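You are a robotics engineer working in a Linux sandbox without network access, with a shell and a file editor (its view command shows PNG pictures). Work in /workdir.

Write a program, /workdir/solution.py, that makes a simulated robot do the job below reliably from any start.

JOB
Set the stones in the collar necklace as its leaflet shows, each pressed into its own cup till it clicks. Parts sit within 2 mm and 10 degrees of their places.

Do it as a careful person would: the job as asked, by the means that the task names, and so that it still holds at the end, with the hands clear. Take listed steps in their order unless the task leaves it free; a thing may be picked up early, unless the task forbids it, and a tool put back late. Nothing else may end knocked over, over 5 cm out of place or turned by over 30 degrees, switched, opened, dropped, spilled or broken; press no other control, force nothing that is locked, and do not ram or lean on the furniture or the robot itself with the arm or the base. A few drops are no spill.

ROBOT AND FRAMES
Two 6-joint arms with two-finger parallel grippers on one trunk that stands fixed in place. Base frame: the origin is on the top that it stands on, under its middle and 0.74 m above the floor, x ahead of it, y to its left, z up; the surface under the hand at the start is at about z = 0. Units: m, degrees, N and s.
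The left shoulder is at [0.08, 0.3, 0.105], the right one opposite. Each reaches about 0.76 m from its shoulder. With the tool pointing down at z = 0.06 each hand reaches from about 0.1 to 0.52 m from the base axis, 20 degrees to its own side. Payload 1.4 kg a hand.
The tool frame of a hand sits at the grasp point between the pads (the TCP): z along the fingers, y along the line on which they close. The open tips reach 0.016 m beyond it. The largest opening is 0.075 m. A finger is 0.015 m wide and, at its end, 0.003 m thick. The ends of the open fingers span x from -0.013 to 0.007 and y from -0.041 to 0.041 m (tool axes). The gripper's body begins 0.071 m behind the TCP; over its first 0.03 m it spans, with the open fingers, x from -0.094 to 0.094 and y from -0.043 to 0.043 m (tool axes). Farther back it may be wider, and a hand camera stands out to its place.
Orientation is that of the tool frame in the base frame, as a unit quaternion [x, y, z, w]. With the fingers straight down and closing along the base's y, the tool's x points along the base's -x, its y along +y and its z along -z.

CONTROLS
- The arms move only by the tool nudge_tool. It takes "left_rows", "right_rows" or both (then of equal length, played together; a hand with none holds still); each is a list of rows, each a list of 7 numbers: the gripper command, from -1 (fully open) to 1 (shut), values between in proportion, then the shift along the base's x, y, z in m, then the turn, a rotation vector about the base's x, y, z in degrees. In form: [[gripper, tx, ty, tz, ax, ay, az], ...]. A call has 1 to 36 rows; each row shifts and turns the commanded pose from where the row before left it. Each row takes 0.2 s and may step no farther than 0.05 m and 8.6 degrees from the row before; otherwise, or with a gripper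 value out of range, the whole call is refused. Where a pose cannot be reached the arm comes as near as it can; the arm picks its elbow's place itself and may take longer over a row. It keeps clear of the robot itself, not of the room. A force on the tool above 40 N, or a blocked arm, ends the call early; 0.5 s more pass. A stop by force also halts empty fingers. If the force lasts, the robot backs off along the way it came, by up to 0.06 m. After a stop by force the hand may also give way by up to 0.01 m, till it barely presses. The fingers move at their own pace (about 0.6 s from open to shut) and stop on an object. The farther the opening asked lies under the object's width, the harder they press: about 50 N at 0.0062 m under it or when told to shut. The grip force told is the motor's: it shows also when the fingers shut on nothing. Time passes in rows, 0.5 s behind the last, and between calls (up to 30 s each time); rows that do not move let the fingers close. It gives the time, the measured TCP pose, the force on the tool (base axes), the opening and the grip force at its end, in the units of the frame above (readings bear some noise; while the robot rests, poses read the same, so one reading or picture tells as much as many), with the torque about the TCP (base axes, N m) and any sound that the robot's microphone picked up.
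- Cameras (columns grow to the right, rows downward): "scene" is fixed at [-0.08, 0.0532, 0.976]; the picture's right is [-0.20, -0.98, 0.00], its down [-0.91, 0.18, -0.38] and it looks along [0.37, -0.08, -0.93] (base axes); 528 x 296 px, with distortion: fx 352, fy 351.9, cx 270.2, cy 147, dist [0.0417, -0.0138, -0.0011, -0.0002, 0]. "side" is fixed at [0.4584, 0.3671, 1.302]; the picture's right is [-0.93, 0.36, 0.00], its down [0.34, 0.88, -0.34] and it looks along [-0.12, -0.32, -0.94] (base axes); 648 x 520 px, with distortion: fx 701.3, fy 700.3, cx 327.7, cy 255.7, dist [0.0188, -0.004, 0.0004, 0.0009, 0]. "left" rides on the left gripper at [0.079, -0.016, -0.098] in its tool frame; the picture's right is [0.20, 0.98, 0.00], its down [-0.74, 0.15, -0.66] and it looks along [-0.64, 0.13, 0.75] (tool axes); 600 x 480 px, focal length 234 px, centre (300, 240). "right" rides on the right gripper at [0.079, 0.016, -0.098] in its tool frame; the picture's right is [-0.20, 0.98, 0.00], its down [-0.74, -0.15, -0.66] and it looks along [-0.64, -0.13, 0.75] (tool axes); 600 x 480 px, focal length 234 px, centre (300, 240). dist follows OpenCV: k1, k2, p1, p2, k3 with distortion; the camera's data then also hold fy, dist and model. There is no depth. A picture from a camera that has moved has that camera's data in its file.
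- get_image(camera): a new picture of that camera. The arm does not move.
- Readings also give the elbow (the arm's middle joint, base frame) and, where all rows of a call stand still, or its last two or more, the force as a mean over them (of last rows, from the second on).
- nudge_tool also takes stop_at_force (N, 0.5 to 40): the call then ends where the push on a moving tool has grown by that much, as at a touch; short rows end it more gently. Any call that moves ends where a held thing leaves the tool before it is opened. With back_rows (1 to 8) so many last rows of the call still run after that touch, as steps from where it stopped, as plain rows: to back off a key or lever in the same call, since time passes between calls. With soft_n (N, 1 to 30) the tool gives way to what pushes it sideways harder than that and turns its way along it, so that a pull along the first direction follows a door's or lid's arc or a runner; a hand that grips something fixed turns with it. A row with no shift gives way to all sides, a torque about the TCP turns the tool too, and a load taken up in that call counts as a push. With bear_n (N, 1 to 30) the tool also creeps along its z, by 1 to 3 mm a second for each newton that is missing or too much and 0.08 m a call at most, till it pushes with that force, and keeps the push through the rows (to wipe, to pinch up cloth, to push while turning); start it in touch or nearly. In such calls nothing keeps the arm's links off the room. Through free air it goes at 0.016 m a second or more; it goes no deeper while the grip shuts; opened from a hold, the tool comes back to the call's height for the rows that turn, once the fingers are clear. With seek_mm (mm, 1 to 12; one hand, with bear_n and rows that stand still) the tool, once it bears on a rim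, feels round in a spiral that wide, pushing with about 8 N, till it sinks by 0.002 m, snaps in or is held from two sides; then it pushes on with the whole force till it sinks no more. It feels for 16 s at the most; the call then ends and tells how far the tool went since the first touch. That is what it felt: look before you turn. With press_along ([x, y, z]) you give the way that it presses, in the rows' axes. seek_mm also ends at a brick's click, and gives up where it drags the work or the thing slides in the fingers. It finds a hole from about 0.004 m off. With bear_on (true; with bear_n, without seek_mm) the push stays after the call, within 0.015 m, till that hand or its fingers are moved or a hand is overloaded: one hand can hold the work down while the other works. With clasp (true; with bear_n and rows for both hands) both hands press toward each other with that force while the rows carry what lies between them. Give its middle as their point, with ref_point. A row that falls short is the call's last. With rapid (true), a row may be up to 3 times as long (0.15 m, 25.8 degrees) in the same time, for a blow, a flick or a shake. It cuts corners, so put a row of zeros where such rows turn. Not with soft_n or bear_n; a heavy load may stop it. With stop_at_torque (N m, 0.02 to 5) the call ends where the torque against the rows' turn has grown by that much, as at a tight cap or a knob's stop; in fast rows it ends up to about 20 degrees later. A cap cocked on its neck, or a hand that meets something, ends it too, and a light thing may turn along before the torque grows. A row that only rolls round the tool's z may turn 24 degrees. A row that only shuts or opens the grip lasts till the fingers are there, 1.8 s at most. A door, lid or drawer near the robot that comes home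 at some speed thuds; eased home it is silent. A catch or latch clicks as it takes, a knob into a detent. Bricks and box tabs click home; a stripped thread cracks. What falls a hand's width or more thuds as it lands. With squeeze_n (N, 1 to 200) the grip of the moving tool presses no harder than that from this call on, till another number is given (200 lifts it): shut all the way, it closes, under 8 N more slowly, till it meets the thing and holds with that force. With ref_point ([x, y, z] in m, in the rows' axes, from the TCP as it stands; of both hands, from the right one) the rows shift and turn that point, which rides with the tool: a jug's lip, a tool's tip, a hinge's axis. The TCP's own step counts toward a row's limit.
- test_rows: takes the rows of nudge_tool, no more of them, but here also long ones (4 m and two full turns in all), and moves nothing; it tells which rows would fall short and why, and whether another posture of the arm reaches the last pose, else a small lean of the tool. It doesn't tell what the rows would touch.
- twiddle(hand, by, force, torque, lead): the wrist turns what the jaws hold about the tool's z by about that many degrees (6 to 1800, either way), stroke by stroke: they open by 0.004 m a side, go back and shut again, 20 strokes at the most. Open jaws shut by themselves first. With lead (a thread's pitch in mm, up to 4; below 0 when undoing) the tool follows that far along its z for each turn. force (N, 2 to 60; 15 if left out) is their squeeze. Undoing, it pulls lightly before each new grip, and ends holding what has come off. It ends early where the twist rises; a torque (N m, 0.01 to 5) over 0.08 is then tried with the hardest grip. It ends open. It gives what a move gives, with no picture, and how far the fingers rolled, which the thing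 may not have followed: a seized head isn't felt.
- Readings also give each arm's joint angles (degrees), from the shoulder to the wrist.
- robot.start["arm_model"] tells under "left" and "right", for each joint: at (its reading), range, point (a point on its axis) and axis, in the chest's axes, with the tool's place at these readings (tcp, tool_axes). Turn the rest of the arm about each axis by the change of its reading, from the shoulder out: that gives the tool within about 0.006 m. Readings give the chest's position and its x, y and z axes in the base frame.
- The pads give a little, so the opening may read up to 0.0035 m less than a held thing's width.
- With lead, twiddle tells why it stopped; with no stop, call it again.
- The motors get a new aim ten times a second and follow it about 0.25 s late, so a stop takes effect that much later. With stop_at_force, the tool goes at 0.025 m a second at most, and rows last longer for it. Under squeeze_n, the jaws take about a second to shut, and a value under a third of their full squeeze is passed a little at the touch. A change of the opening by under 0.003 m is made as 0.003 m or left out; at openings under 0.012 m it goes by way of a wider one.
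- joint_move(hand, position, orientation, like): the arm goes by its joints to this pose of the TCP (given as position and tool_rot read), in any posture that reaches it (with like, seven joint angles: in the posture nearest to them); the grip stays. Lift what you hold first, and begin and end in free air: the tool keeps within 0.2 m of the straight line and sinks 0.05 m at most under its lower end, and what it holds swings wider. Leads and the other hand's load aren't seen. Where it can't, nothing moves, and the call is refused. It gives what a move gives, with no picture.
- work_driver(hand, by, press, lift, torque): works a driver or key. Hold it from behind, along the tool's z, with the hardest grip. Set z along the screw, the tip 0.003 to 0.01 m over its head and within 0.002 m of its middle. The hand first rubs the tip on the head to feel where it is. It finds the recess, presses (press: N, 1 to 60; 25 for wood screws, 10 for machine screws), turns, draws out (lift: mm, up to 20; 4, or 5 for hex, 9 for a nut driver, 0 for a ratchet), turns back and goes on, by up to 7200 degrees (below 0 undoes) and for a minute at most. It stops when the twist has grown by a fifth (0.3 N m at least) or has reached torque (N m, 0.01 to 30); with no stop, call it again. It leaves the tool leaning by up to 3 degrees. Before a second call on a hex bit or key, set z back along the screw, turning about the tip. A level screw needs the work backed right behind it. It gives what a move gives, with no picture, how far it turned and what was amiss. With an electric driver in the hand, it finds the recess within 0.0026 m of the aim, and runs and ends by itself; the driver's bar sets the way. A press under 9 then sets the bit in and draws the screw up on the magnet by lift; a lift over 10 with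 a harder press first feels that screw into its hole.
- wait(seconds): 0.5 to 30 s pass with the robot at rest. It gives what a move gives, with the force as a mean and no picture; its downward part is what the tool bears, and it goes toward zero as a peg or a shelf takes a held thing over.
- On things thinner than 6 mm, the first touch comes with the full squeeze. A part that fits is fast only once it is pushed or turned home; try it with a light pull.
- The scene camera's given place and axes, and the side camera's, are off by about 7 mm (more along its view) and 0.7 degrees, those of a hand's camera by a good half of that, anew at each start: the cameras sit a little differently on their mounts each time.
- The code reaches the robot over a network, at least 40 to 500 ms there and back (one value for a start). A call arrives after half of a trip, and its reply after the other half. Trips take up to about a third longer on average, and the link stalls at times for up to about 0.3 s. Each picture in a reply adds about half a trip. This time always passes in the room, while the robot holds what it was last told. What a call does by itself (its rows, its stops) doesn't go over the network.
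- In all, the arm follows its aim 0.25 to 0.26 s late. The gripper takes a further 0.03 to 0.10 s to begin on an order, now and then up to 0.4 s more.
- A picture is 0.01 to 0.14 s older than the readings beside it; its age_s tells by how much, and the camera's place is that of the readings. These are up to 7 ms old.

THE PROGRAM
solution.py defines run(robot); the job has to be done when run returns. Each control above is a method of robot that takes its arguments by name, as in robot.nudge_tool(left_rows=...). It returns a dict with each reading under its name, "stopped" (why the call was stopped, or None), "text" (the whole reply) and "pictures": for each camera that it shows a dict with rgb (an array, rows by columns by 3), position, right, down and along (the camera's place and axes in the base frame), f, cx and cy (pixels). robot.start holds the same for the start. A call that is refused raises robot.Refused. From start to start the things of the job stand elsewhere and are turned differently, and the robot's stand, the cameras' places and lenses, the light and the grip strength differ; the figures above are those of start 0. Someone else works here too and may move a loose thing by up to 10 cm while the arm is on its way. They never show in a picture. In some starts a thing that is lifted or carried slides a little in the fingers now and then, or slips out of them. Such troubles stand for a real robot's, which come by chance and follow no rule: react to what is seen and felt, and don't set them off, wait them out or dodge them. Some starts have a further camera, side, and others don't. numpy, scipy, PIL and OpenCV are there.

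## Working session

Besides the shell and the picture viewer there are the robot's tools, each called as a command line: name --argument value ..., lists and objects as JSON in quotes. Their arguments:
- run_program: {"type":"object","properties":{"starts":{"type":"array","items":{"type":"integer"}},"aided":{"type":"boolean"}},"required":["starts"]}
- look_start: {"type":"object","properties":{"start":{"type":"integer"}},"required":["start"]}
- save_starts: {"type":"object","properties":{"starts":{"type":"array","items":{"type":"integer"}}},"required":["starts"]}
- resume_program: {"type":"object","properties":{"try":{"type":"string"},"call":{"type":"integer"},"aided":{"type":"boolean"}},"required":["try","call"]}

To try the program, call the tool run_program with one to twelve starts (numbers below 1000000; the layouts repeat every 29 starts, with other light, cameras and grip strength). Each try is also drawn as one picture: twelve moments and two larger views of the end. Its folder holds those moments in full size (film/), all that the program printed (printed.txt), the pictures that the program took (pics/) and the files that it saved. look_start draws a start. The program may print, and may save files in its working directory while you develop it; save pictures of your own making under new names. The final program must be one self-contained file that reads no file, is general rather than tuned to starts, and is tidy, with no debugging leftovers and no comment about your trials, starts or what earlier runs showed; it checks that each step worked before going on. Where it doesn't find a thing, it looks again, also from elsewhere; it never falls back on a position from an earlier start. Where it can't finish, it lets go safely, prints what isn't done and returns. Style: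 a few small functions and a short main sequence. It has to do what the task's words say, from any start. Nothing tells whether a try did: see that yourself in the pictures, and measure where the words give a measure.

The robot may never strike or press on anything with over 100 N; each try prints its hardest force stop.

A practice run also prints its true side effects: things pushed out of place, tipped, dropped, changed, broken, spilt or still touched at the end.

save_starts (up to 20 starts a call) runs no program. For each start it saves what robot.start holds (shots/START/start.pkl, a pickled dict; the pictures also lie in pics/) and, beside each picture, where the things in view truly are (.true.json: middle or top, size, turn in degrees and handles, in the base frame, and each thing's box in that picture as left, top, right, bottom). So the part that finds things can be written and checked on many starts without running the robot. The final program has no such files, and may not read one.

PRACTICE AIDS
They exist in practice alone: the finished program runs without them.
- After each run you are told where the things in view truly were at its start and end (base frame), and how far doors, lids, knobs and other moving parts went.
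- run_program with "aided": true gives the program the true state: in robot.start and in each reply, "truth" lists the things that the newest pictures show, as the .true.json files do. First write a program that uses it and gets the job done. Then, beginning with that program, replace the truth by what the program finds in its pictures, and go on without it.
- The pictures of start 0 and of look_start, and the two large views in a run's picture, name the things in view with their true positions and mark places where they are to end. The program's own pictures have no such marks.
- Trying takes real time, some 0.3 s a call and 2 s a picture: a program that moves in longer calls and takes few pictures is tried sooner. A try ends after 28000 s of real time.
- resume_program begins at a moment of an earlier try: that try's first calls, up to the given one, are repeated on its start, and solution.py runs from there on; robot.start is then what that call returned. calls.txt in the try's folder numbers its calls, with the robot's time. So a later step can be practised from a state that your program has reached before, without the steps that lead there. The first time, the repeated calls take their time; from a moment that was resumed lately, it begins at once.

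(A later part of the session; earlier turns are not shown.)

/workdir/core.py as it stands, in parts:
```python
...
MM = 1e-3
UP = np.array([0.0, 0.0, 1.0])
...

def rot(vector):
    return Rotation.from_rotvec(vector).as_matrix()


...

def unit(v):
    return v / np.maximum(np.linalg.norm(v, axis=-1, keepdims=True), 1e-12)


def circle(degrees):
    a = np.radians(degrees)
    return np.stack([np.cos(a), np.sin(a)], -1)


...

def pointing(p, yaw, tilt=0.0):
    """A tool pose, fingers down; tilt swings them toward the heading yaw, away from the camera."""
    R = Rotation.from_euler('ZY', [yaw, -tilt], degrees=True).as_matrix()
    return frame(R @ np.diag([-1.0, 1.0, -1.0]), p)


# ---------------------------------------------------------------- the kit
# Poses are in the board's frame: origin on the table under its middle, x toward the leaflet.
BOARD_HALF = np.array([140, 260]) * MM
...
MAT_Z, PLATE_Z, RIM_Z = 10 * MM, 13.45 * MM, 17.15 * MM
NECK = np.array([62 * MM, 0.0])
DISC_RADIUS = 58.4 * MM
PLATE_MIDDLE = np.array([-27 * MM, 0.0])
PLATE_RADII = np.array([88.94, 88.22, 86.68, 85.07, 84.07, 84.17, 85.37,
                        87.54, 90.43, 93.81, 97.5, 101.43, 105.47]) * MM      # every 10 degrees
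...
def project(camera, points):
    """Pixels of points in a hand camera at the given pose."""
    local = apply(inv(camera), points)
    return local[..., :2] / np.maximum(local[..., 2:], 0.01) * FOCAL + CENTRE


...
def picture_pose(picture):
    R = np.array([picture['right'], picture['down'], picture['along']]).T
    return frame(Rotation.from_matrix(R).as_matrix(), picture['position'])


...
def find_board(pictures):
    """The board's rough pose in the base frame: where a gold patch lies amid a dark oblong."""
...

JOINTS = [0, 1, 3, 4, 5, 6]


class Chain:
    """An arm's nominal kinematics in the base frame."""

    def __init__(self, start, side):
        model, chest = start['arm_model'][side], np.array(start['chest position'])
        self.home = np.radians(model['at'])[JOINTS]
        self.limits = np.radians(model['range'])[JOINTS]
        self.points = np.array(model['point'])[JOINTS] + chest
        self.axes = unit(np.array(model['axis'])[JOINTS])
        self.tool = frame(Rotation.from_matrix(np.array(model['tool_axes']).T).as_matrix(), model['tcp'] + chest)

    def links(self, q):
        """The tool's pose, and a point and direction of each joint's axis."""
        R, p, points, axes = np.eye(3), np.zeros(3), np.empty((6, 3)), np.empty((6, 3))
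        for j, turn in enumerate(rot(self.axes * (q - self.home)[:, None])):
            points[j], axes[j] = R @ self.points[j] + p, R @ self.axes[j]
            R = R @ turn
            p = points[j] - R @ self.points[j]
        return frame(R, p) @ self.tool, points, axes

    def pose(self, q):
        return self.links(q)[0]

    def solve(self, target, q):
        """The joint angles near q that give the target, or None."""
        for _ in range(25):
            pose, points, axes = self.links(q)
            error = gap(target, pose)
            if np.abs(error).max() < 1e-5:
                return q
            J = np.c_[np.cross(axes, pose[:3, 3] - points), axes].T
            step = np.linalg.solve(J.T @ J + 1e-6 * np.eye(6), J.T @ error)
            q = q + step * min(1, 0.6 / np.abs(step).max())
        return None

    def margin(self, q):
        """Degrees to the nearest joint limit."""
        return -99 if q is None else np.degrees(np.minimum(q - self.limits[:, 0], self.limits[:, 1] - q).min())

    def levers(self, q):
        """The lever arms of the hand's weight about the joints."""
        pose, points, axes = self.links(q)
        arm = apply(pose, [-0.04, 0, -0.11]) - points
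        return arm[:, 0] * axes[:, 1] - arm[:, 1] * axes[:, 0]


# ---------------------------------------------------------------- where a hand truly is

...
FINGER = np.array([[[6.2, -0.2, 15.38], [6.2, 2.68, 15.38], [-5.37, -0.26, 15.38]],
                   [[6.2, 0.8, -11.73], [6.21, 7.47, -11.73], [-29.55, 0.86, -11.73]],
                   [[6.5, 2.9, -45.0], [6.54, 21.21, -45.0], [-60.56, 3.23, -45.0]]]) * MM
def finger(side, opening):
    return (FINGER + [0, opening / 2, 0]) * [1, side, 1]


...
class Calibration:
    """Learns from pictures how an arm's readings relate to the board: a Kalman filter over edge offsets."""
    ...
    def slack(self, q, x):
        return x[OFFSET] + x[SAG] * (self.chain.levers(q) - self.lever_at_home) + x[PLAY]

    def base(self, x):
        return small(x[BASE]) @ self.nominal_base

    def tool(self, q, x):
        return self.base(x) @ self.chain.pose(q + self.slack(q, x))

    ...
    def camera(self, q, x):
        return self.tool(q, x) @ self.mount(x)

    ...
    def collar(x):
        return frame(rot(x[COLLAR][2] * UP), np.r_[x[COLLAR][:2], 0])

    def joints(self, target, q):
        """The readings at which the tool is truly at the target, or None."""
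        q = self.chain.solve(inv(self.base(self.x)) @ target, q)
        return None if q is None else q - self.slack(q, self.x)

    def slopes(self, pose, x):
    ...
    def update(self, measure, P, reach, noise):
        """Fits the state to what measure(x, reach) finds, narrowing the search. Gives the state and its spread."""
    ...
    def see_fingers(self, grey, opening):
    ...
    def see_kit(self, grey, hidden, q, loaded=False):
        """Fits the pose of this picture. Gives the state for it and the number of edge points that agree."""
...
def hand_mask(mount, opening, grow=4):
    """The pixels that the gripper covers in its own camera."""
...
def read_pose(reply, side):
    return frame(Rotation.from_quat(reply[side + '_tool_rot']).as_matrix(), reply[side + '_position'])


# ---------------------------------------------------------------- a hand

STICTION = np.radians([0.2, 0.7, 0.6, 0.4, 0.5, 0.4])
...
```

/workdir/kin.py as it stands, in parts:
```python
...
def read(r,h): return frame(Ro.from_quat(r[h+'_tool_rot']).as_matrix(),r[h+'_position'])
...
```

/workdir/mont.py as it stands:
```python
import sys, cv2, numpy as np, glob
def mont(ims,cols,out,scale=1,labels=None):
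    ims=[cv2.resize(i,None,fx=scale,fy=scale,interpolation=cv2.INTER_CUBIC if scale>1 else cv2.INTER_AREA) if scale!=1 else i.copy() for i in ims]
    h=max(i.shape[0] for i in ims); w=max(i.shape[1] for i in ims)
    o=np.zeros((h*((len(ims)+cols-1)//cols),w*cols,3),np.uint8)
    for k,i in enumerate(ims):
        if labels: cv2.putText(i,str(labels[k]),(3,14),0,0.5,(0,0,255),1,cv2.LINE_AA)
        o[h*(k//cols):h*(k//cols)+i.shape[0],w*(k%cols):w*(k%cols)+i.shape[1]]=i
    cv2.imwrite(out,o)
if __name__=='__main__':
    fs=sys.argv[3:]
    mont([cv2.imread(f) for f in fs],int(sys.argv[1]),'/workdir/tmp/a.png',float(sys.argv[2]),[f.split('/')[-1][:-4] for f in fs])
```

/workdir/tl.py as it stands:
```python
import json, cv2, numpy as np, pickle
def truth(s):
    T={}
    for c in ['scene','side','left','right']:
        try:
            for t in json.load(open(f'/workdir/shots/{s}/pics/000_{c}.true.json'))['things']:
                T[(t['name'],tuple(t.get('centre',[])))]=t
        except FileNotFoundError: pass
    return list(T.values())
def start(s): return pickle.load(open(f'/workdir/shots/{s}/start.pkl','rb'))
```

```bash
cd /workdir && cp core.py core_v1.py
python - <<'EOF'
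import re
s=open('core.py').read()
a=s.index("def rot(vector):"); b=s.index("def unit(v):")
s=s[:a]+'''def rot(vectors):
    vectors = np.asarray(vectors, float)
    return Rotation.from_rotvec(np.nan_to_num(vectors).reshape(-1, 3)).as_matrix().reshape(vectors.shape + (3,))


def frame(R=np.eye(3), p=(0, 0, 0)):
    T = np.zeros(np.broadcast_shapes(np.shape(R)[:-2], np.shape(p)[:-1]) + (4, 4))
    T[..., :3, :3], T[..., :3, 3], T[..., 3, 3] = R, p, 1
    return T


def small(x):
    """The pose given by a shift and a rotation vector."""
    return frame(rot(x[3:6]), x[:3])


def turned(R, vectors):
    return (R @ np.asarray(vectors)[..., None])[..., 0]


def inv(T):
    back = np.swapaxes(T[..., :3, :3], -1, -2)
    return frame(back, -turned(back, T[..., :3, 3]))


def apply(T, points):
    """Points moved by one pose, or a list of points moved by each of many poses."""
    shift = T[..., None, :3, 3] if T.ndim > 2 else T[:3, 3]
    return np.asarray(points) @ np.swapaxes(T[..., :3, :3], -1, -2) + shift


def gap(A, B):
    """Shift and rotation vector that lead from pose B to pose A."""
    return np.r_[A[:3, 3] - B[:3, 3], Rotation.from_matrix(A[:3, :3] @ B[:3, :3].T).as_rotvec()]


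def moved(T, shift=(0, 0, 0), turn=(0, 0, 0)):
    return frame(rot(turn) @ T[..., :3, :3], T[..., :3, 3] + shift)


def length(v):
    return np.linalg.norm(v, axis=-1)


def dot(a, b):
    return (a * b).sum(-1)


def swing(axis, a, b):
    """The angle about an axis that leads from a to b."""
    return np.arctan2(dot(axis, np.cross(a, b)), dot(a, b) - dot(axis, a) * dot(axis, b))


'''+s[b:]
a=s.index("def pointing("); b=s.index("# ---------------------------------------------------------------- the kit")
s=s[:a]+'''def pointing(p, yaw, tilt=0.0):
    """A tool pose, fingers down; tilt swings them toward the heading yaw, away from the camera."""
    R = rot(np.radians(yaw)[..., None] * UP) @ rot(np.radians(tilt)[..., None] * [0, -1, 0])
    return frame(R @ np.diag([-1.0, 1.0, -1.0]), p)


'''+s[b:]
a=s.index("class Chain:"); b=s.index("# ---------------------------------------------------------------- where a hand truly is")
s=s[:a]+'''class Chain:
    """An arm's nominal kinematics in the base frame: a turret, three parallel joints, a side joint and a roll."""

    def __init__(self, start, side):
        model, chest = start['arm_model'][side], np.array(start['chest position'])
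        self.first = self.home = np.radians(model['at'])[JOINTS]
        self.limits = np.radians(model['range'])[JOINTS]
        self.points = np.array(model['point'])[JOINTS] + chest
        self.axes = unit(np.array(model['axis'])[JOINTS])
        self.tool = frame(Rotation.from_matrix(np.array(model['tool_axes']).T).as_matrix(), model['tcp'] + chest)
        self.tool, self.points, self.axes = self.links(SQUARED)
        self.home = SQUARED
        self.wrist = self.points[5] + self.axes[5] * dot(self.points[4] - self.points[5], self.axes[5])

    def links(self, q):
        """The tool's pose, and a point and direction of each joint's axis."""
        R, p, points, axes = np.eye(3), np.zeros(3), [], []
        for j in range(6):
            axes.append(turned(R, self.axes[j]) + 0 * q[..., :1])
            points.append(turned(R, self.points[j]) + p + 0 * q[..., :1])
            R = R @ rot(self.axes[j] * (q - self.home)[..., j, None])
            p = points[j] - turned(R, self.points[j])
        return frame(R, p) @ self.tool, np.stack(points, -2), np.stack(axes, -2)

    def pose(self, q):
        return self.links(q)[0]

    def solve(self, target):
        """The joint angles that give the target; NaN where it is out of reach."""
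        (turret, across, _, _, side, roll), (foot, shoulder, elbow, knuckle) = self.axes, self.points[:4]
        motion = target @ inv(self.tool)
        wrist = turned(motion[..., :3, :3], self.wrist) + motion[..., :3, 3]
        q0 = swing(turret, self.wrist - foot, wrist - foot)
        back = rot(-q0[..., None] * turret)
        R, wrist = back @ motion[..., :3, :3], foot + turned(back, wrist - foot)
        pitch = swing(across, roll, turned(R, roll))
        pitched = rot(pitch[..., None] * across)
        R = np.swapaxes(pitched, -1, -2) @ R
        q4 = swing(side, roll, turned(R, roll))
        q5 = swing(roll, side, turned(rot(-q4[..., None] * side) @ R, side))
        span = wrist + turned(pitched, knuckle - self.wrist) - shoulder
        upper, fore = elbow - shoulder, knuckle - elbow
        bend = (dot(span, span) - dot(upper, upper) - dot(fore, fore)) / (2 * length(upper) * length(fore))
        q2 = np.arccos(np.where(np.abs(bend) < 0.985, bend, np.nan)) - swing(across, upper, fore)
        q1 = swing(across, upper + turned(rot(q2[..., None] * across), fore), span)
        return self.home + np.stack([q0, q1, q2, pitch - q1 - q2, q4, q5], -1)

    def margin(self, q):
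        """Degrees to the nearest joint limit."""
        return np.nan_to_num(np.degrees(np.minimum(q - self.limits[:, 0], self.limits[:, 1] - q).min(-1)), nan=-99)

    def slopes(self, q):
        """How far each joint moves the TCP per radian."""
        pose, points, axes = self.links(q)
        return np.cross(axes, pose[..., None, :3, 3] - points)

    def levers(self, q):
        """The lever arms of the hand's weight about the joints."""
        pose, points, axes = self.links(q)
        return np.cross(apply(pose, [[-0.04, 0, -0.11]]) - points, axes)[..., 2]


'''+s[b:]
s=s.replace("JOINTS = [0, 1, 3, 4, 5, 6]\n","JOINTS = [0, 1, 3, 4, 5, 6]\nSQUARED = np.radians([0, 25, 75, 80, 90, 0])\n")
open('core.py','w').write(s)
EOF
python - <<'EOF'
import core_v1, core, time
from core import *
from tl import *
np.set_printoptions(precision=4,suppress=True,linewidth=200)
for side in ('left','right'):
    st=start(3); c=Chain(st,side); o=core_v1.Chain(st,side)
    rng=np.random.default_rng(0)
    q=np.radians(rng.uniform([-90,-20,30,-20,40,-115],[90,80,140,85,140,115],(2000,6)))
    t=time.time(); T=c.pose(q); q2=c.solve(T); print(time.time()-t, np.nanpercentile(np.degrees(np.abs(q2-q)).max(1),[50,90,99]), np.isnan(q2).any(1).sum())
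    e=np.linalg.norm((c.pose(q2)-T)[:,:3,3],axis=1); print(np.percentile(e,[50,90,99])*1000)
    print(np.abs(o.pose(q[0])-T[0]).max(), c.levers(q[:2]), o.levers(q[0]), c.solve(T[0])-q[0])
    t=time.time(); [c.pose(q[0]) for _ in range(100)]; print(time.time()-t)
    print(c.points,c.axes)
EOF
```

```text
0.0072977542877197266 [0.0021 0.0056 0.015 ] 0
[0.0094 0.0161 0.0189]
3.885780586188048e-16 [[ 0.      0.198   0.166   0.0486  0.0237 -0.0014]
 [ 0.      0.3294  0.1187 -0.0774 -0.0246 -0.0031]] [ 0.      0.198   0.166   0.0486  0.0237 -0.0014] [-0.     -0.0001  0.0002 -0.0001 -0.      0.    ]
0.016818523406982422
[[0.0601 0.3001 0.0641]
 [0.0801 0.3001 0.105 ]
 [0.1916 0.3001 0.3443]
 [0.4433 0.3001 0.3608]
 [0.4829 0.3001 0.2868]
 [0.4434 0.3001 0.2515]] [[ 0.      0.     -1.    ]
 [-0.0001  1.      0.    ]
 [-0.0001  1.     -0.    ]
 [-0.0001  1.      0.    ]
 [ 1.      0.0001  0.    ]
 [-0.0001  0.0001  1.    ]]
0.0050373077392578125 [0.0046 0.0106 0.0294] 0
[0.0196 0.0339 0.0385]
1.1102230246251565e-15 [[ 0.      0.1981  0.166   0.0487  0.0238 -0.0014]
 [ 0.      0.3294  0.1187 -0.0774 -0.0247 -0.0031]] [ 0.      0.1981  0.166   0.0487  0.0238 -0.0014] [ 0.     -0.0002  0.0005 -0.0002  0.      0.    ]
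0.0160064697265625
[[ 0.0601 -0.2999  0.0641]
 [ 0.0801 -0.2999  0.105 ]
 [ 0.1917 -0.2999  0.3443]
 [ 0.4434 -0.2998  0.3608]
 [ 0.4829 -0.2999  0.2868]
 [ 0.4434 -0.2999  0.2515]] [[ 0.      0.      1.    ]
 [ 0.      1.      0.    ]
 [ 0.      1.     -0.    ]
 [ 0.      1.      0.    ]
 [-1.      0.      0.    ]
 [-0.0001 -0.     -1.    ]]
```

```bash
cd /workdir && python - <<'EOF'
s=open('core.py').read()
s=s.replace('''    def joints(self, target, q):
        """The readings at which the tool is truly at the target, or None."""
        q = self.chain.solve(inv(self.base(self.x)) @ target, q)
        return None if q is None else q - self.slack(q, self.x)
''','''    def joints(self, target):
        """The readings at which the tool is truly at the target."""
        q = self.chain.solve(inv(self.base(self.x)) @ target)
        return q - self.slack(q - self.slack(q, self.x), self.x)
''')
a=s.index("# ---------------------------------------------------------------- a hand\n")
s=s[:a]+'''# ---------------------------------------------------------------- room to move

LEAFLET_FOOT, LEAFLET_FACE = np.array([0.172, 0, 0]), np.array([-0.81, 0, 0.587])
BASKET = np.array([0, -0.55, 0]), np.array([0.25, 0.13, 0.09])
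PINS = np.array([[-27, 99], [-27, -99]]) * MM
ARM_FEET = np.array([[0.06, 0.3, 0], [0.06, -0.3, 0]])
BODY = np.array([[x, y, z] for x in (-0.094, -0.05, 0) for y in (-0.043, 0, 0.043) for z in (-0.071, -0.101)]
                + [[x, y, z] for x in (0.05, 0.094) for y in (-0.03, 0.03) for z in (-0.071, -0.101, -0.125)]
                + [[x, y, z] for x in (-0.03, 0.015) for y in (-0.068, 0.068) for z in (-0.09, -0.13)])


def solid(excess):
    """Distance to a solid, from how far a point lies beyond each pair of its faces."""
    return length(np.maximum(excess, 0)) + np.minimum(excess.max(-1), 0)


def box_distance(points, middle, half):
    return solid(np.abs(points - middle) - half)


def post_distance(points, middle, radius, height):
    return solid(np.stack([length(points[..., :2] - middle[:2]) - radius, points[..., 2] - height], -1))


def plate_radius(points):
    x, y = np.moveaxis(points[..., :2] - PLATE_MIDDLE, -1, 0)
    return np.interp(np.degrees(np.arctan2(np.abs(y), -x)), np.arange(0, 121, 10), PLATE_RADII, right=0)


def ground_distance(points):
    """Distance to the table and to the board with the empty collar."""
    return np.min([points[..., 2], box_distance(points, 0, np.r_[BOARD_HALF, MAT_Z]),
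                   post_distance(points, PLATE_MIDDLE, plate_radius(points), RIM_Z),
                   post_distance(points, NECK, DISC_RADIUS, 0.02)]
                  + [post_distance(points, pin, 0.004, 0.025) for pin in PINS], 0)


def fixture_distance(points, board):
    """Distance to the leaflet, the basket, the camera's pole and the arms' feet."""
    based = apply(board, points)
    return np.min([(points - LEAFLET_FOOT) @ LEAFLET_FACE, box_distance(points, *BASKET),
                   post_distance(based, np.zeros(2), 0.05, 1)]
                  + [post_distance(based, foot, 0.04, 0.15) for foot in ARM_FEET]
                  + [box_distance(based, foot, [0.04, 0.1, 0.015]) for foot in ARM_FEET], 0)


def hand_skin(opening):
    """Points on the hand in the tool frame, and the room that each is to have around it."""
    points = [BODY]
    for side in (1, -1):
        tip, kink, root = finger(side, opening)
        for inner, outer, back in np.r_[np.linspace(tip, kink, 6), np.linspace(kink, root, 3)[1:]]:
            points += [np.linspace(inner, back, 3), np.linspace(outer, back + [0, side * 3 * MM, 0], 3)]
    points = np.vstack(points)
    return points, 1.2 * MM + 0.07 * length(points[:, ::2] - FINGER[0, :, ::2].mean(0))


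# ---------------------------------------------------------------- a hand

STICTION = np.radians([0.2, 0.7, 0.6, 0.4, 0.5, 0.4])
TUCKED = np.radians([0, 0, 90, 80, 90, 0])
WIDEST = 0.075


class View:
    """A hand camera's picture with the poses that go with it."""

    def __init__(self, rgb, tool, mount, collar, opening, agreeing):
        self.rgb, self.tool, self.mount, self.collar = rgb, tool, mount, collar
        self.camera, self.opening, self.agreeing = tool @ mount, opening, agreeing


class Hand:
    def __init__(self, robot, side, board, stones):
        self.robot, self.side, self.reply, self.stones = robot, side, robot.start, stones
        self.chain = Chain(robot.start, side)
        self.aim = self.q = self.chain.first
        self.opening = WIDEST
        mount = inv(read_pose(robot.start, side)) @ picture_pose(robot.start['pictures'][side])
        self.calibration = Calibration(self.chain, board, mount)

    def reading(self, name):
        return self.reply[f'{self.side}_{name}']

    def pose(self, q=None):
        return self.calibration.tool(self.q if q is None else q, self.calibration.x)

    def joints(self, target):
        return self.calibration.joints(target)

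    def board(self):
        return inv(self.calibration.base(self.calibration.x))

    def room(self, poses, opening=None, but=None):
        """The room to spare around the hand at each of these poses."""
        skin, need = hand_skin(self.opening if opening is None else opening)
        points = apply(poses, skin)
        distances = [ground_distance(points), fixture_distance(points, self.board())]
        distances += [post_distance(points, *stone.post()) for stone in self.stones if stone is not but]
        return (np.min(distances, 0) - need).min(-1)

    def rows(self, path, rest=0):
        poses = self.chain.pose(np.array([self.aim, *path]))
        steps = [gap(b, a) for a, b in zip(poses, poses[1:])] + [np.zeros(6)] * rest
        grip = float(np.clip(1 - 2 * self.opening / WIDEST, -1, 1))
        return [[grip, *step[:3].tolist(), *np.degrees(step[3:]).tolist()] for step in steps]

    def play(self, path, rest=0, **options):
        """Runs through joint postures, a row each. Tells whether all of them ran."""
        rows = self.rows(path, rest)
        for k in range(0, len(rows), 36):
            self.reply = self.robot.nudge_tool(**{self.side + '_rows': rows[k:k + 36]}, **options)
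            self.q = self.chain.solve(read_pose(self.reply, self.side))
            if self.reply['stopped']:
                self.aim = self.q
                return False
        self.aim = path[-1] if len(path) else self.aim
        return True

    def allowed(self, path):
        """Whether the robot finds this path clear of itself."""
        tcp = self.chain.pose(np.array(path))[:, :3, 3]
        if length(tcp[:, None] - ARM_FEET)[..., :2].min() > 0.26 and length(tcp[:, :2]).min() > 0.2:
            return True
        rows = self.rows([path[k] for k in np.unique(np.linspace(0, len(path) - 1, 36).astype(int))])
        return 'fall short' not in self.robot.test_rows(**{self.side + '_rows': rows})['text']

    def between(self, a, b, step=0.03):
        """Postures evenly spaced from a to b."""
        poses = self.chain.pose(np.linspace(a, b, 7))
        steps = np.array([gap(p, o) for o, p in zip(poses, poses[1:])])
        count = 6 * max(length(steps[:, :3]).max() / step, np.degrees(length(steps[:, 3:]).max()) / 7.5)
        return list(np.linspace(a, b, int(count) + 2)[1:])

    def route(self, q):
        """Postures that lead to q through free air, or None."""
        if self.chain.margin(q) < 1:
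            return None
        spare = min(self.room(self.pose(np.array([self.aim, q]))).min(), 0.012) - 2 * MM
        for share in (0, 0.15, 0.3, 0.6, 1):
            stops = [end + share * (TUCKED - end) * [0, 1, 1, 1, 1, 0] for end in (self.aim, q)]
            stops = [self.aim, *stops, q] if share else stops
            path = sum((self.between(a, b) for a, b in zip(stops, stops[1:])), [])
            if self.room(self.pose(np.array(path))).min() > spare and self.allowed(path):
                return path
        return None

    def travel(self, target):
        """Goes to a pose in free air. Tells whether it got there."""
        path = self.route(self.joints(target)) if self.room(target) > 0 else None
        return path is not None and self.play(path)

    def shiver(self, q, count=14):
        """A dying swing about q: it leaves the sticking joints near the middle of their friction."""
        levers = self.chain.slopes(q) * STICTION[:, None] * [1, 1, 2]
        signs = min(((1, 1, a, b, c, 1) for a in (1, -1) for b in (1, -1) for c in (1, -1)),
                    key=lambda s: length(s @ levers))
        low, high = self.chain.limits.T
        return [np.clip(q + STICTION * signs * 2.2 * (1 - k / count) * (-1) ** k, low + 0.01, high - 0.01)
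                for k in range(count + 1)]

    def picture(self):
        return self.robot.get_image(camera=self.side)['pictures'][self.side]['rgb']

    def look(self, loaded=False):
        rgb, opening, c = self.picture(), self.reading('grip_width'), self.calibration
        hidden = hand_mask(c.mount(c.x), opening)
        x, agreeing = c.see_kit(rgb.mean(2, dtype=np.float32), hidden, self.q, loaded)
        return View(rgb, c.tool(self.q, x), c.mount(x), c.collar(x), opening, agreeing)
'''
open('core.py','w').write(s)
EOF
cat > xdev.py <<'EOF'
"dev helpers on top of core"
import pickle, core, time, glob
from core import *
np.set_printoptions(linewidth=200,suppress=True,precision=1)
LOG=[]; TAG=['']
def picture(self):
    r=self.robot.get_image(camera=self.side); self.got=r; return r['pictures'][self.side]['rgb']
Hand.picture=picture
_look=Hand.look
def look(self,*a,tag=None,**k):
    v=_look(self,*a,**k); v.tag=TAG[0] if tag is None else tag; v.side=self.side; v.reply={k:x for k,x in self.reply.items() if k not in('pictures','truth','arm_model')}; v.q=self.q; v.aim=self.aim; v.truth=self.got.get('truth'); v.board=self.board(); v.x=self.calibration.x.copy()
    v.q_pic=self.chain.solve(read_pose(self.got,self.side)) if self.side+'_position' in self.got else None
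    LOG.append(v); return v
Hand.look=look
def save(name='log.pkl'):
    out=[]
    for v in LOG:
        d=dict(v.__dict__); d['rgb']=cv2.imencode('.png',v.rgb)[1]; out.append({k:x for k,x in d.items() if not k.startswith('_')})
    pickle.dump(out,open(name,'wb'))
def load(n,s=None):
    L=pickle.load(open(glob.glob(f'/workdir/runs/{n:03d}_start{"*" if s is None else s}/log.pkl')[0],'rb')); out=[]
    for d in L:
        if isinstance(d,dict):
            v=View.__new__(View); v.__dict__.update(d); v.rgb=cv2.imdecode(d['rgb'],1); out.append(v)
        else: out.append(d)
    return out
def extra(r): return {k:v for k,v in r.items() if not k.startswith(('left','right','chest')) and k not in('text','pictures','truth','time_s','arm_model') and v is not None}
EOF
python - <<'EOF'
from xdev import *
from tl import *
st=start(3); c=Chain(st,'left'); print(c.pose(TUCKED)[:3]*1000)
for q in ([90,-30,120,60,90,0],[-60,-20,100,80,90,0]): print(c.pose(np.radians(q))[:3]*1000)
print(hand_skin(0.02)[0].shape)
EOF
```

```text
[[-984.8   -0.1  173.7  323.4]
 [  -0.1 1000.    -0.1  300.1]
 [-173.7   -0.1 -984.8  184.8]]
[[  -0.1 1000.    -0.    60.1]
 [ 866.     0.  -500.1   85.1]
 [-500.1   -0.1 -866.   163.5]]
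[[-469.8 -866.1  171.1  160.8]
 [-813.8  499.9  296.2  474.5]
 [-342.1   -0.1 -939.7  213.9]]
(134, 3)
```

```bash
cd /workdir && cat >> core.py <<'EOF'

    def around_foot(self, reach, bearing, height, heading, tilt):
        """A pose given from the arm's foot, with angles counted toward the other arm."""
        inward = -1 if self.side == 'left' else 1
        place = np.r_[self.chain.points[0, :2] + reach * circle(inward * bearing), height]
        return inv(self.board()) @ pointing(place, inward * (bearing + heading), tilt)

    def set_opening(self, opening):
        self.opening = opening
        return self.play([], rest=3)

    def park(self):
        path = self.route(PARKED) if np.abs(self.aim - PARKED).max() > 0.01 else []
        return path is not None and self.play(path)
EOF
sed -i 's/^WIDEST = 0.075/PARKED = np.radians([-45, -15, 100, 80, 90, 0])\nWIDEST = 0.075/' core.py
cat > solution.py <<'EOF'
import sys; sys.path.insert(0,'/workdir')
from xdev import *
class S:
    def __init__(s,t,B): s.name=t['name']; s.p=apply(inv(B),np.array(t['centre']))
    def post(s): return s.p,0.017,s.p[2]+0.012
SURVEY=[(0.36,45,0.11,0,0),(0.36,20,0.11,0,0),(0.36,-5,0.11,0,0),(0.2,-10,0.16,0,-25),(0.2,35,0.16,0,-25),(0.2,80,0.16,0,-25),(0.3,70,0.12,0,-10)]
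def run(robot):
    st=robot.start; B=find_board(list(st['pictures'].values())); stones=[]
    H=[Hand(robot,s,B,stones) for s in ('left','right')]
    for h in H: print(h.park(),end=' ')
    for h in H:
        c=h.calibration; sg=1 if h.side=='left' else -1
        print(h.travel(h.around_foot(0.2,68,0.09,22,-5)),end=' ')
        for w in (0.03,0.075):
            h.set_opening(w); rgb=h.picture(); ok=c.see_fingers(rgb.mean(2,dtype=np.float32),h.reading('grip_width')); print('f',ok,end=' ')
        for p,yaw,tilt in (([-0.05,sg*0.04,0.1],-sg*60,10),([0.0,sg*0.03,0.08],sg*10,15),([-0.02,0,0.08],-sg*110,25)):
            ok=h.travel(pointing(p,yaw,tilt)); print(ok,h.look(tag='cal').agreeing,end=' ')
        for s in SURVEY:
            ok=h.travel(h.around_foot(*s)); print(ok,h.look(tag='survey').agreeing,end=' ')
        print(h.park())
    T=robot.get_image(camera='side')['truth']
    for h in H:
        todo=[t for t in T if 'stone' in t['name'] and (t['centre'][1]>0)==(h.side=='left')]
        stones[:]=[S(t,h.board()) for t in T if 'stone' in t['name']]
        todo.sort(key=lambda t:t['centre'][0])
        for t in todo:
            if t['tilt']<10 and t['name'][:3] in('tea','red'): continue
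            p=S(t,h.board()).p
            yaw,tilt=[a.ravel() for a in np.meshgrid(np.arange(0,360,20.),[-30.,-10,10,30])]
            P=pointing(p+[0,0,0.045],yaw,tilt); Q=h.joints(P)
            ok=(h.chain.margin(Q)>3)&(h.room(P)>0.006)
            sight=unit((P@h.calibration.mount(h.calibration.x))[:,:3,3]-p)
            n=0; far=np.full(len(P),90.); got=[]
            while n<4 and ok.any():
                k=np.argmax(np.where(ok,np.minimum(far,60)+0.2*tilt-0.05*np.degrees(np.abs(Q-h.aim).sum(1)),-1e9)); ok[k]=False
                if not h.travel(P[k]): got.append('x'); continue
                v=h.look(tag='close'); v.about=t; v.place=p; n+=1; got.append(v.agreeing)
                far=np.minimum(far,np.degrees(np.arccos(np.clip(sight@sight[k],-1,1))))
            print(t['name'][:4],t['tilt'],got,end='; ')
        print(h.park())
    save()
EOF
```

```text
(no output)
```

run_program --starts '[4,11,28,16]' --aided true

```text
start 4: the program ran to its end; ended at 242 s after 159 calls; force stops 0; side effects: none; picture: runs/013_start4/film.png
truly, at the start (base frame, m): teal round stone middle [0.423, 0.091, 0.018], turned -3.0 degrees; teal round stone middle [0.43, 0.148, 0.018], turned -120.0 degrees; teal round stone middle [0.381, -0.21, 0.018], turned -116.0 degrees; red round stone middle [0.273, 0.162, 0.018], turned 17.0 degrees; red round stone middle [0.472, -0.288, 0.008], turned 159.0 degrees; white round stone middle [0.264, -0.383, 0.008], turned -160.0 degrees; white round stone middle [0.352, -0.276, 0.018], turned 165.0 degrees; purple square stone middle [0.437, -0.229, 0.017], turned 146.0 degrees; purple square stone middle [0.163, 0.219, 0.007], turned 41.0 degrees; green square stone middle [0.275, -0.359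, 0.007], turned 40.0 degrees; green square stone middle [0.337, 0.145, 0.017], turned -103.0 degrees; blue oval stone middle [0.12, 0.123, 0.008], turned -88.0 degrees; pink drop stone middle [0.157, -0.14, 0.007], turned 92.0 degrees; short brown ring cone middle [0.625, 0.245, 0.028], turned -90.0 degrees; short beige ring cone middle [0.625, 0.355, 0.028], turned -90.0 degrees; black project board middle [0.31, -0.07, 0.01], turned -90.0 degrees
truly, at the end (base frame, m): teal round stone middle [0.423, 0.091, 0.018], turned -3.0 degrees; teal round stone middle [0.43, 0.148, 0.018], turned -120.0 degrees; teal round stone middle [0.381, -0.21, 0.018], turned -116.0 degrees; red round stone middle [0.273, 0.162, 0.018], turned 17.0 degrees; red round stone middle [0.472, -0.288, 0.008], turned 159.0 degrees; white round stone middle [0.264, -0.383, 0.008], turned -160.0 degrees; white round stone middle [0.352, -0.276, 0.018], turned 165.0 degrees; purple square stone middle [0.437, -0.229, 0.017], turned 146.0 degrees; purple square stone middle [0.163, 0.219, 0.007], turned 41.0 degrees; green square stone middle [0.275, -0.359, 0.007], turned 40.0 degrees; green square stone middle [0.337, 0.145, 0.017], turned -103.0 degrees; blue oval stone middle [0.12, 0.123, 0.008], turned -88.0 degrees; pink drop stone middle [0.157, -0.14, 0.007], turned 92.0 degrees; teal t-shirt middle [0.306, -0.612, 0.036], its own corners (two of the hem, then the upper outer ends) [[0.31, -0.691, 0.005], [0.302, -0.619, 0.005], [0.404, -0.563, 0.005], [0.229, -0.667, 0.005]], the middle of its top edge [0.329, -0.528, 0.009], 20% lying open; white basket middle [0.315, -0.615, 0.043], turned 0.0 degrees; collar necklace middle [0.315, -0.07, 0.013], turned -90.0 degrees
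True True True f True f True True 359 True 378 True 430 True 323 True 146 True 24 False 24 False 24 False 24 True 207 True
True f True f True True 318 True 376 True 486 True 198 True 197 True 43 False 43 False 43 False 43 True 305 True
blue 0 ['x', 146, 39, 'x', 26, 'x', 67]; purp 0 [38, 74, 'x', 19, 36]; gree 0 [211, 290, 46, 97]; True
pink 90 [347, 204, 'x', 286, 288]; whit 0 [34, 23, 108, 45]; gree 180 [39, 31, 159, 42]; whit 0 [260, 48, 55, 48]; purp 0 [42, 49, 171, 56]; red  135 [18]; True

start 11: the program ran to its end; ended at 220 s after 143 calls; force stops 0; side effects: none; picture: runs/013_start11/film.png
truly, at the start (base frame, m): teal round stone middle [0.345, 0.111, 0.018], turned -171.0 degrees; teal round stone middle [0.476, 0.12, 0.018], turned -52.0 degrees; teal round stone middle [0.434, -0.223, 0.018], turned -158.0 degrees; red round stone middle [0.338, 0.22, 0.018], turned -119.0 degrees; red round stone middle [0.478, -0.201, 0.018], turned 115.0 degrees; white round stone middle [0.288, -0.183, 0.018], turned 77.0 degrees; white round stone middle [0.406, -0.147, 0.018], turned 111.0 degrees; purple square stone middle [0.395, 0.15, 0.017], turned -102.0 degrees; purple square stone middle [0.203, 0.233, 0.007], turned -65.0 degrees; green square stone middle [0.196, -0.081, 0.007], turned -123.0 degrees; green square stone middle [0.491, 0.186, 0.017], turned 0.0 degrees; blue oval stone middle [0.192, 0.104, 0.008], turned 43.0 degrees; pink drop stone middle [0.189, -0.162, 0.008], turned 163.0 degrees; teal t-shirt middle [0.356, -0.562, 0.036], its own corners (two of the hem, then the upper outer ends) [[0.36, -0.641, 0.005], [0.352, -0.569, 0.005], [0.454, -0.513, 0.005], [0.279, -0.617, 0.005]], the middle of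 its top edge [0.379, -0.478, 0.009], 20% lying open; white basket middle [0.365, -0.565, 0.043], turned 0.0 degrees; short brown ring cone middle [0.675, 0.295, 0.028], turned -90.0 degrees
truly, at the end (base frame, m): teal round stone middle [0.345, 0.111, 0.018], turned -171.0 degrees; teal round stone middle [0.476, 0.12, 0.018], turned -52.0 degrees; teal round stone middle [0.434, -0.223, 0.018], turned -158.0 degrees; red round stone middle [0.338, 0.22, 0.018], turned -119.0 degrees; red round stone middle [0.478, -0.201, 0.018], turned 115.0 degrees; white round stone middle [0.288, -0.183, 0.018], turned 77.0 degrees; white round stone middle [0.406, -0.147, 0.018], turned 111.0 degrees; purple square stone middle [0.395, 0.15, 0.017], turned -102.0 degrees; purple square stone middle [0.223, 0.322, 0.007], turned -68.0 degrees; green square stone middle [0.196, -0.081, 0.007], turned -123.0 degrees; green square stone middle [0.491, 0.186, 0.017], turned 0.0 degrees; blue oval stone middle [0.192, 0.104, 0.008], turned 43.0 degrees; pink drop stone middle [0.189, -0.162, 0.008], turned 163.0 degrees; teal t-shirt middle [0.356, -0.562, 0.036], its own corners (two of the hem, then the upper outer ends) [[0.36, -0.641, 0.005], [0.352, -0.569, 0.005], [0.454, -0.513, 0.005], [0.279, -0.617, 0.005]], the middle of its top edge [0.379, -0.478, 0.009], 20% lying open; white basket middle [0.365, -0.565, 0.043], turned 0.0 degrees
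True True True f True f True True 342 True 363 True 396 True 308 True 328 True 41 False 42 False 42 False 42 True 214 True
True f True f True True 434 True 402 True 497 True 288 True 378 True 43 False 43 False 44 False 44 False 44 True
blue 180 [49, 'x', 139, 'x', 271, 98]; purp 0 [29, 40, 233, 38]; purp 0 [64, 212, 149, 93]; gree 0 [125, 38, 48, 36]; True
pink 180 [60, 86, 63, 114]; gree 0 [100, 194, 93, 241]; whit 0 [170, 292, 276, 136]; whit 0 [128, 446, 340, 127]; True

start 28: the program ran to its end; ended at 204 s after 127 calls; force stops 0; side effects: none; picture: runs/013_start28/film.png
truly, at the start (base frame, m): teal round stone middle [0.414, 0.103, 0.018], turned -160.0 degrees; teal round stone middle [0.311, 0.021, 0.018], turned 137.0 degrees; teal round stone middle [0.318, -0.262, 0.018], turned -108.0 degrees; red round stone middle [0.291, 0.15, 0.008], turned 129.0 degrees; red round stone middle [0.375, -0.292, 0.018], turned -26.0 degrees; white round stone middle [0.125, -0.316, 0.008], turned -84.0 degrees; white round stone middle [0.349, -0.327, 0.018], turned -134.0 degrees; purple square stone middle [0.291, 0.099, 0.017], turned -9.0 degrees; purple square stone middle [0.192, 0.039, 0.017], turned -70.0 degrees; green square stone middle [0.307, -0.369, 0.017], turned -69.0 degrees; green square stone middle [0.368, 0.086, 0.017], turned 73.0 degrees; blue oval stone middle [0.185, 0.177, 0.009], turned -103.0 degrees; pink drop stone middle [0.256, -0.409, 0.008], turned 129.0 degrees; collar leaflet middle [0.58, -0.194, 0.133], turned -89.0 degrees; black project board middle [0.31, -0.12, 0.01], turned -90.0 degrees; collar necklace middle [0.315, -0.12, 0.013], turned -90.0 degrees
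truly, at the end (base frame, m): teal round stone middle [0.414, 0.103, 0.018], turned -160.0 degrees; teal round stone middle [0.311, 0.021, 0.018], turned 137.0 degrees; teal round stone middle [0.318, -0.262, 0.018], turned -108.0 degrees; red round stone middle [0.291, 0.15, 0.008], turned 129.0 degrees; red round stone middle [0.375, -0.292, 0.018], turned -26.0 degrees; white round stone middle [0.125, -0.316, 0.008], turned -84.0 degrees; white round stone middle [0.349, -0.327, 0.018], turned -134.0 degrees; purple square stone middle [0.291, 0.099, 0.017], turned -9.0 degrees; purple square stone middle [0.192, 0.039, 0.017], turned -70.0 degrees; green square stone middle [0.307, -0.369, 0.017], turned -69.0 degrees; green square stone middle [0.368, 0.086, 0.017], turned 73.0 degrees; blue oval stone middle [0.185, 0.177, 0.009], turned -103.0 degrees; pink drop stone middle [0.256, -0.409, 0.008], turned 129.0 degrees; teal t-shirt middle [0.306, -0.662, 0.036], its own corners (two of the hem, then the upper outer ends) [[0.31, -0.741, 0.005], [0.302, -0.669, 0.005], [0.404, -0.613, 0.005], [0.229, -0.717, 0.005]], the middle of its top edge [0.329, -0.578, 0.009], 20% lying open; white basket middle [0.315, -0.665, 0.043], turned 0.0 degrees; collar necklace middle [0.315, -0.12, 0.013], turned -90.0 degrees
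True True True f True f True True 345 True 371 True 411 True 376 True 90 True 15 False 15 False 15 False 15 False 15 True
True f True f True True 448 True 402 True 500 True 286 True 236 True 73 False 73 False 73 False 73 False 73 True
blue 145 [95, 25, 38, 35]; purp 0 [187, 'x', 'x', 'x', 'x', 'x', 'x', 'x', 'x', 'x', 'x', 'x', 'x', 'x', 'x', 'x', 'x', 'x', 'x', 'x', 'x', 'x', 'x', 'x', 'x', 'x', 205, 380, 224]; purp 0 [52, 253, 147, 113]; gree 0 [178, 123, 49, 119]; True
whit 90 []; pink 0 [35, 28, 157, 'x', 55]; gree 0 [157, 53, 45, 46]; whit 0 [53, 204, 230, 339]; True

start 16: the program ran to its end; ended at 238 s after 139 calls; force stops 0; side effects: none; picture: runs/013_start16/film.png
truly, at the start (base frame, m): teal round stone middle [0.43, 0.296, 0.018], turned -10.0 degrees; teal round stone middle [0.388, 0.287, 0.018], turned -99.0 degrees; teal round stone middle [0.314, -0.064, 0.018], turned -93.0 degrees; red round stone middle [0.275, 0.289, 0.018], turned 98.0 degrees; red round stone middle [0.37, -0.121, 0.018], turned -64.0 degrees; white round stone middle [0.313, -0.161, 0.018], turned -87.0 degrees; white round stone middle [0.42, -0.107, 0.018], turned -54.0 degrees; purple square stone middle [0.433, 0.24, 0.017], turned -47.0 degrees; purple square stone middle [0.127, 0.233, 0.007], turned -65.0 degrees; green square stone middle [0.242, -0.236, 0.007], turned -158.0 degrees; green square stone middle [0.31, 0.209, 0.017], turned 128.0 degrees; blue oval stone middle [0.161, 0.291, 0.013], turned -46.0 degrees; pink drop stone middle [0.114, -0.106, 0.008], turned -166.0 degrees; teal t-shirt middle [0.306, -0.462, 0.036], its own corners (two of the hem, then the upper outer ends) [[0.31, -0.541, 0.005], [0.302, -0.469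, 0.005], [0.404, -0.413, 0.005], [0.229, -0.517, 0.005]], the middle of its top edge [0.329, -0.378, 0.009], 20% lying open; white basket middle [0.315, -0.465, 0.043], turned 0.0 degrees; short white ring cone middle [0.625, -0.295, 0.028], turned -90.0 degrees
truly, at the end (base frame, m): teal round stone middle [0.43, 0.296, 0.018], turned -10.0 degrees; teal round stone middle [0.388, 0.287, 0.018], turned -99.0 degrees; teal round stone middle [0.314, -0.064, 0.018], turned -93.0 degrees; red round stone middle [0.275, 0.289, 0.018], turned 98.0 degrees; red round stone middle [0.37, -0.121, 0.018], turned -64.0 degrees; white round stone middle [0.313, -0.161, 0.018], turned -87.0 degrees; white round stone middle [0.42, -0.107, 0.018], turned -54.0 degrees; purple square stone middle [0.433, 0.24, 0.017], turned -47.0 degrees; purple square stone middle [0.127, 0.233, 0.007], turned -65.0 degrees; green square stone middle [0.242, -0.236, 0.007], turned -158.0 degrees; green square stone middle [0.31, 0.209, 0.017], turned 128.0 degrees; blue oval stone middle [0.161, 0.291, 0.013], turned -46.0 degrees; pink drop stone middle [0.114, -0.106, 0.008], turned -166.0 degrees; teal t-shirt middle [0.306, -0.462, 0.036], its own corners (two of the hem, then the upper outer ends) [[0.31, -0.541, 0.005], [0.302, -0.469, 0.005], [0.404, -0.413, 0.005], [0.229, -0.517, 0.005]], the middle of its top edge [0.329, -0.378, 0.009], 20% lying open; white basket middle [0.315, -0.465, 0.043], turned 0.0 degrees; collar necklace middle [0.315, 0.08, 0.013], turned -90.0 degrees
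True True True f True f True True 382 True 409 True 485 True 235 True 249 True 53 False 53 False 52 False 52 True 320 True
True f True f True True 415 True 404 True 442 True 388 True 113 True 20 False 20 False 20 False 20 True 261 True
purp 0 ['x', 164, 'x']; blue 33 [62, 71, 97, 113]; gree 0 [422, 346, 194, 300]; purp 0 [42, 96, 200, 174]; True
pink 0 [24, 'x', 'x', 133, 34, 38]; gree 0 [113, 34, 27, 38]; whit 0 [42, 158, 135, 81]; whit 0 [86, 60, 44, 194]; True
```

```bash
cd /workdir && cat > showc.py <<'EOF'
from xdev import *
from mont import mont
import sys
def crop(v,p,half=28):
    c=project(v.camera,np.array([p]))[0]
    return cv2.getRectSubPix(v.rgb,(2*half,2*half),tuple(map(float,c)))[...,::-1]
if __name__=='__main__':
    ims=[];lab=[]
    for s in sys.argv[2].split(','):
        for k,v in enumerate(load(int(sys.argv[1]),s)):
            if v.tag=='close' and any(w in v.about['name'] for w in sys.argv[3].split(',')):
                ims.append(crop(v,v.place)); lab.append(f"{s}.{k} t{v.about['tilt']} y{v.about['yaw']:.0f}")
    mont(ims,8,'tmp/a.png',3.3,lab)
EOF
python showc.py 13 4,11,28,16 blue,pink
```

```text
(no output)
```

View /workdir/tmp/a.png

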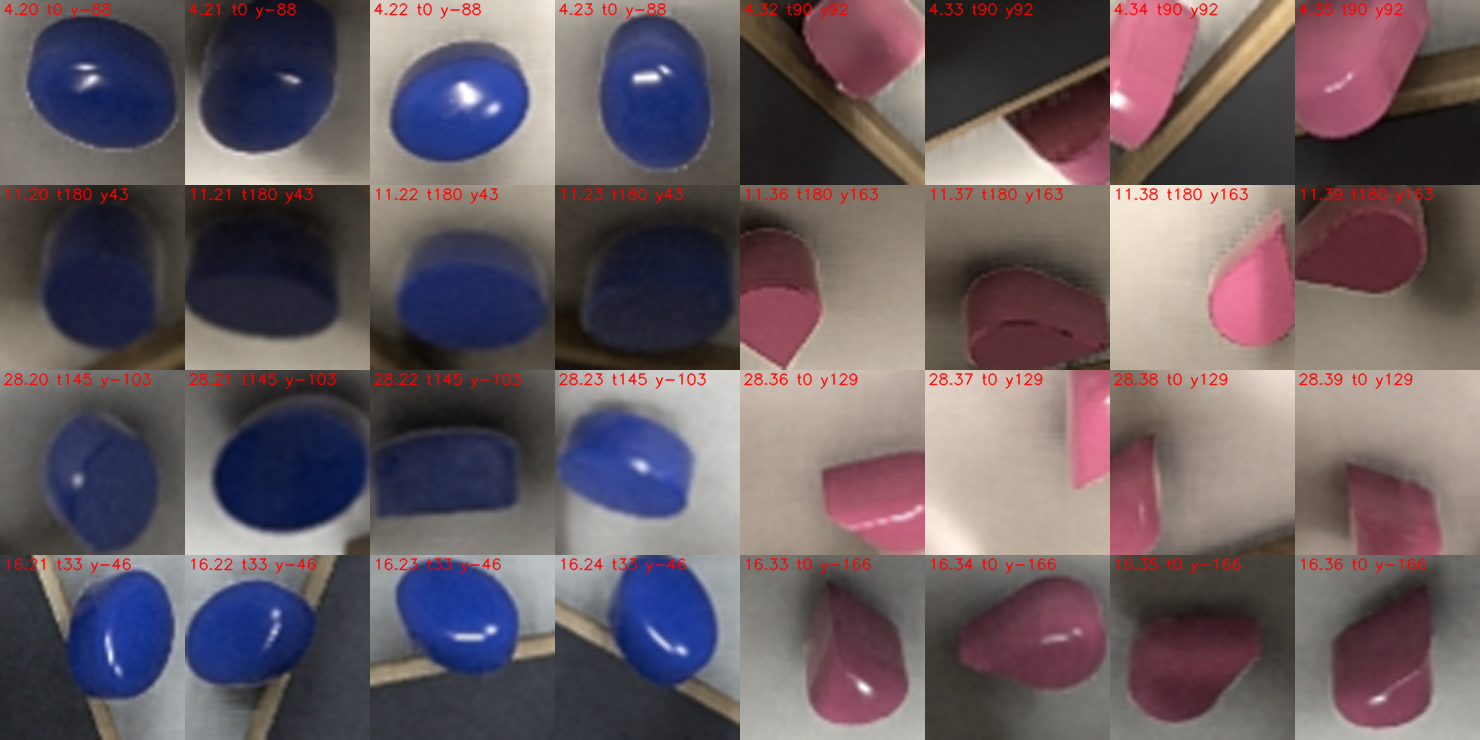

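```bash
cd /workdir && cat >> xdev.py <<'EOF'
import json, os
def boards():
    if os.path.exists('/workdir/tmp/boards.json'): return {int(k):np.array(v) for k,v in json.load(open('/workdir/tmp/boards.json')).items()}
    from tl import truth,start
    out={}
    for s in range(29):
        p=find_board(list(start(s)['pictures'].values()))[:3,3]
        out[s]=[round((p[0]-.31)/.05)*.05+.31,round((p[1]+.02)/.05)*.05-.02,0]
    json.dump(out,open('/workdir/tmp/boards.json','w')); return boards()
def true_place(t,s): return np.array(t['centre'])-boards()[int(s)%29]
EOF
sed -i 's/crop(v,v.place)/crop(v,true_place(v.about,s))/' showc.py; python showc.py 13 4,11,28,16 white,red; cp tmp/a.png tmp/b.png;  python showc.py 13 4,11,28 green,purple; cat tmp/boards.json
```

```text
{"0": [0.36, -0.02, 0], "1": [0.31, -0.02, 0], "2": [0.36, -0.02, 0], "3": [0.31, 0.030000000000000002, 0], "4": [0.31, -0.07, 0], "5": [0.36, -0.02, 0], "6": [0.31, 0.030000000000000002, 0], "7": [0.31, 0.030000000000000002, 0], "8": [0.36, -0.02, 0], "9": [0.36, -0.07, 0], "10": [0.36, 0.030000000000000002, 0], "11": [0.36, -0.02, 0], "12": [0.36, 0.030000000000000002, 0], "13": [0.36, -0.02, 0], "14": [0.36, -0.02, 0], "15": [0.36, 0.030000000000000002, 0], "16": [0.31, 0.08, 0], "17": [0.36, -0.07, 0], "18": [0.31, 0.030000000000000002, 0], "19": [0.36, -0.02, 0], "20": [0.31, 0.08, 0], "21": [0.31, -0.02, 0], "22": [0.36, 0.030000000000000002, 0], "23": [0.36, -0.07, 0], "24": [0.36, -0.02, 0], "25": [0.36, -0.02, 0], "26": [0.31, 0.030000000000000002, 0], "27": [0.31, 0.030000000000000002, 0], "28": [0.31, -0.12000000000000001, 0]}
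```

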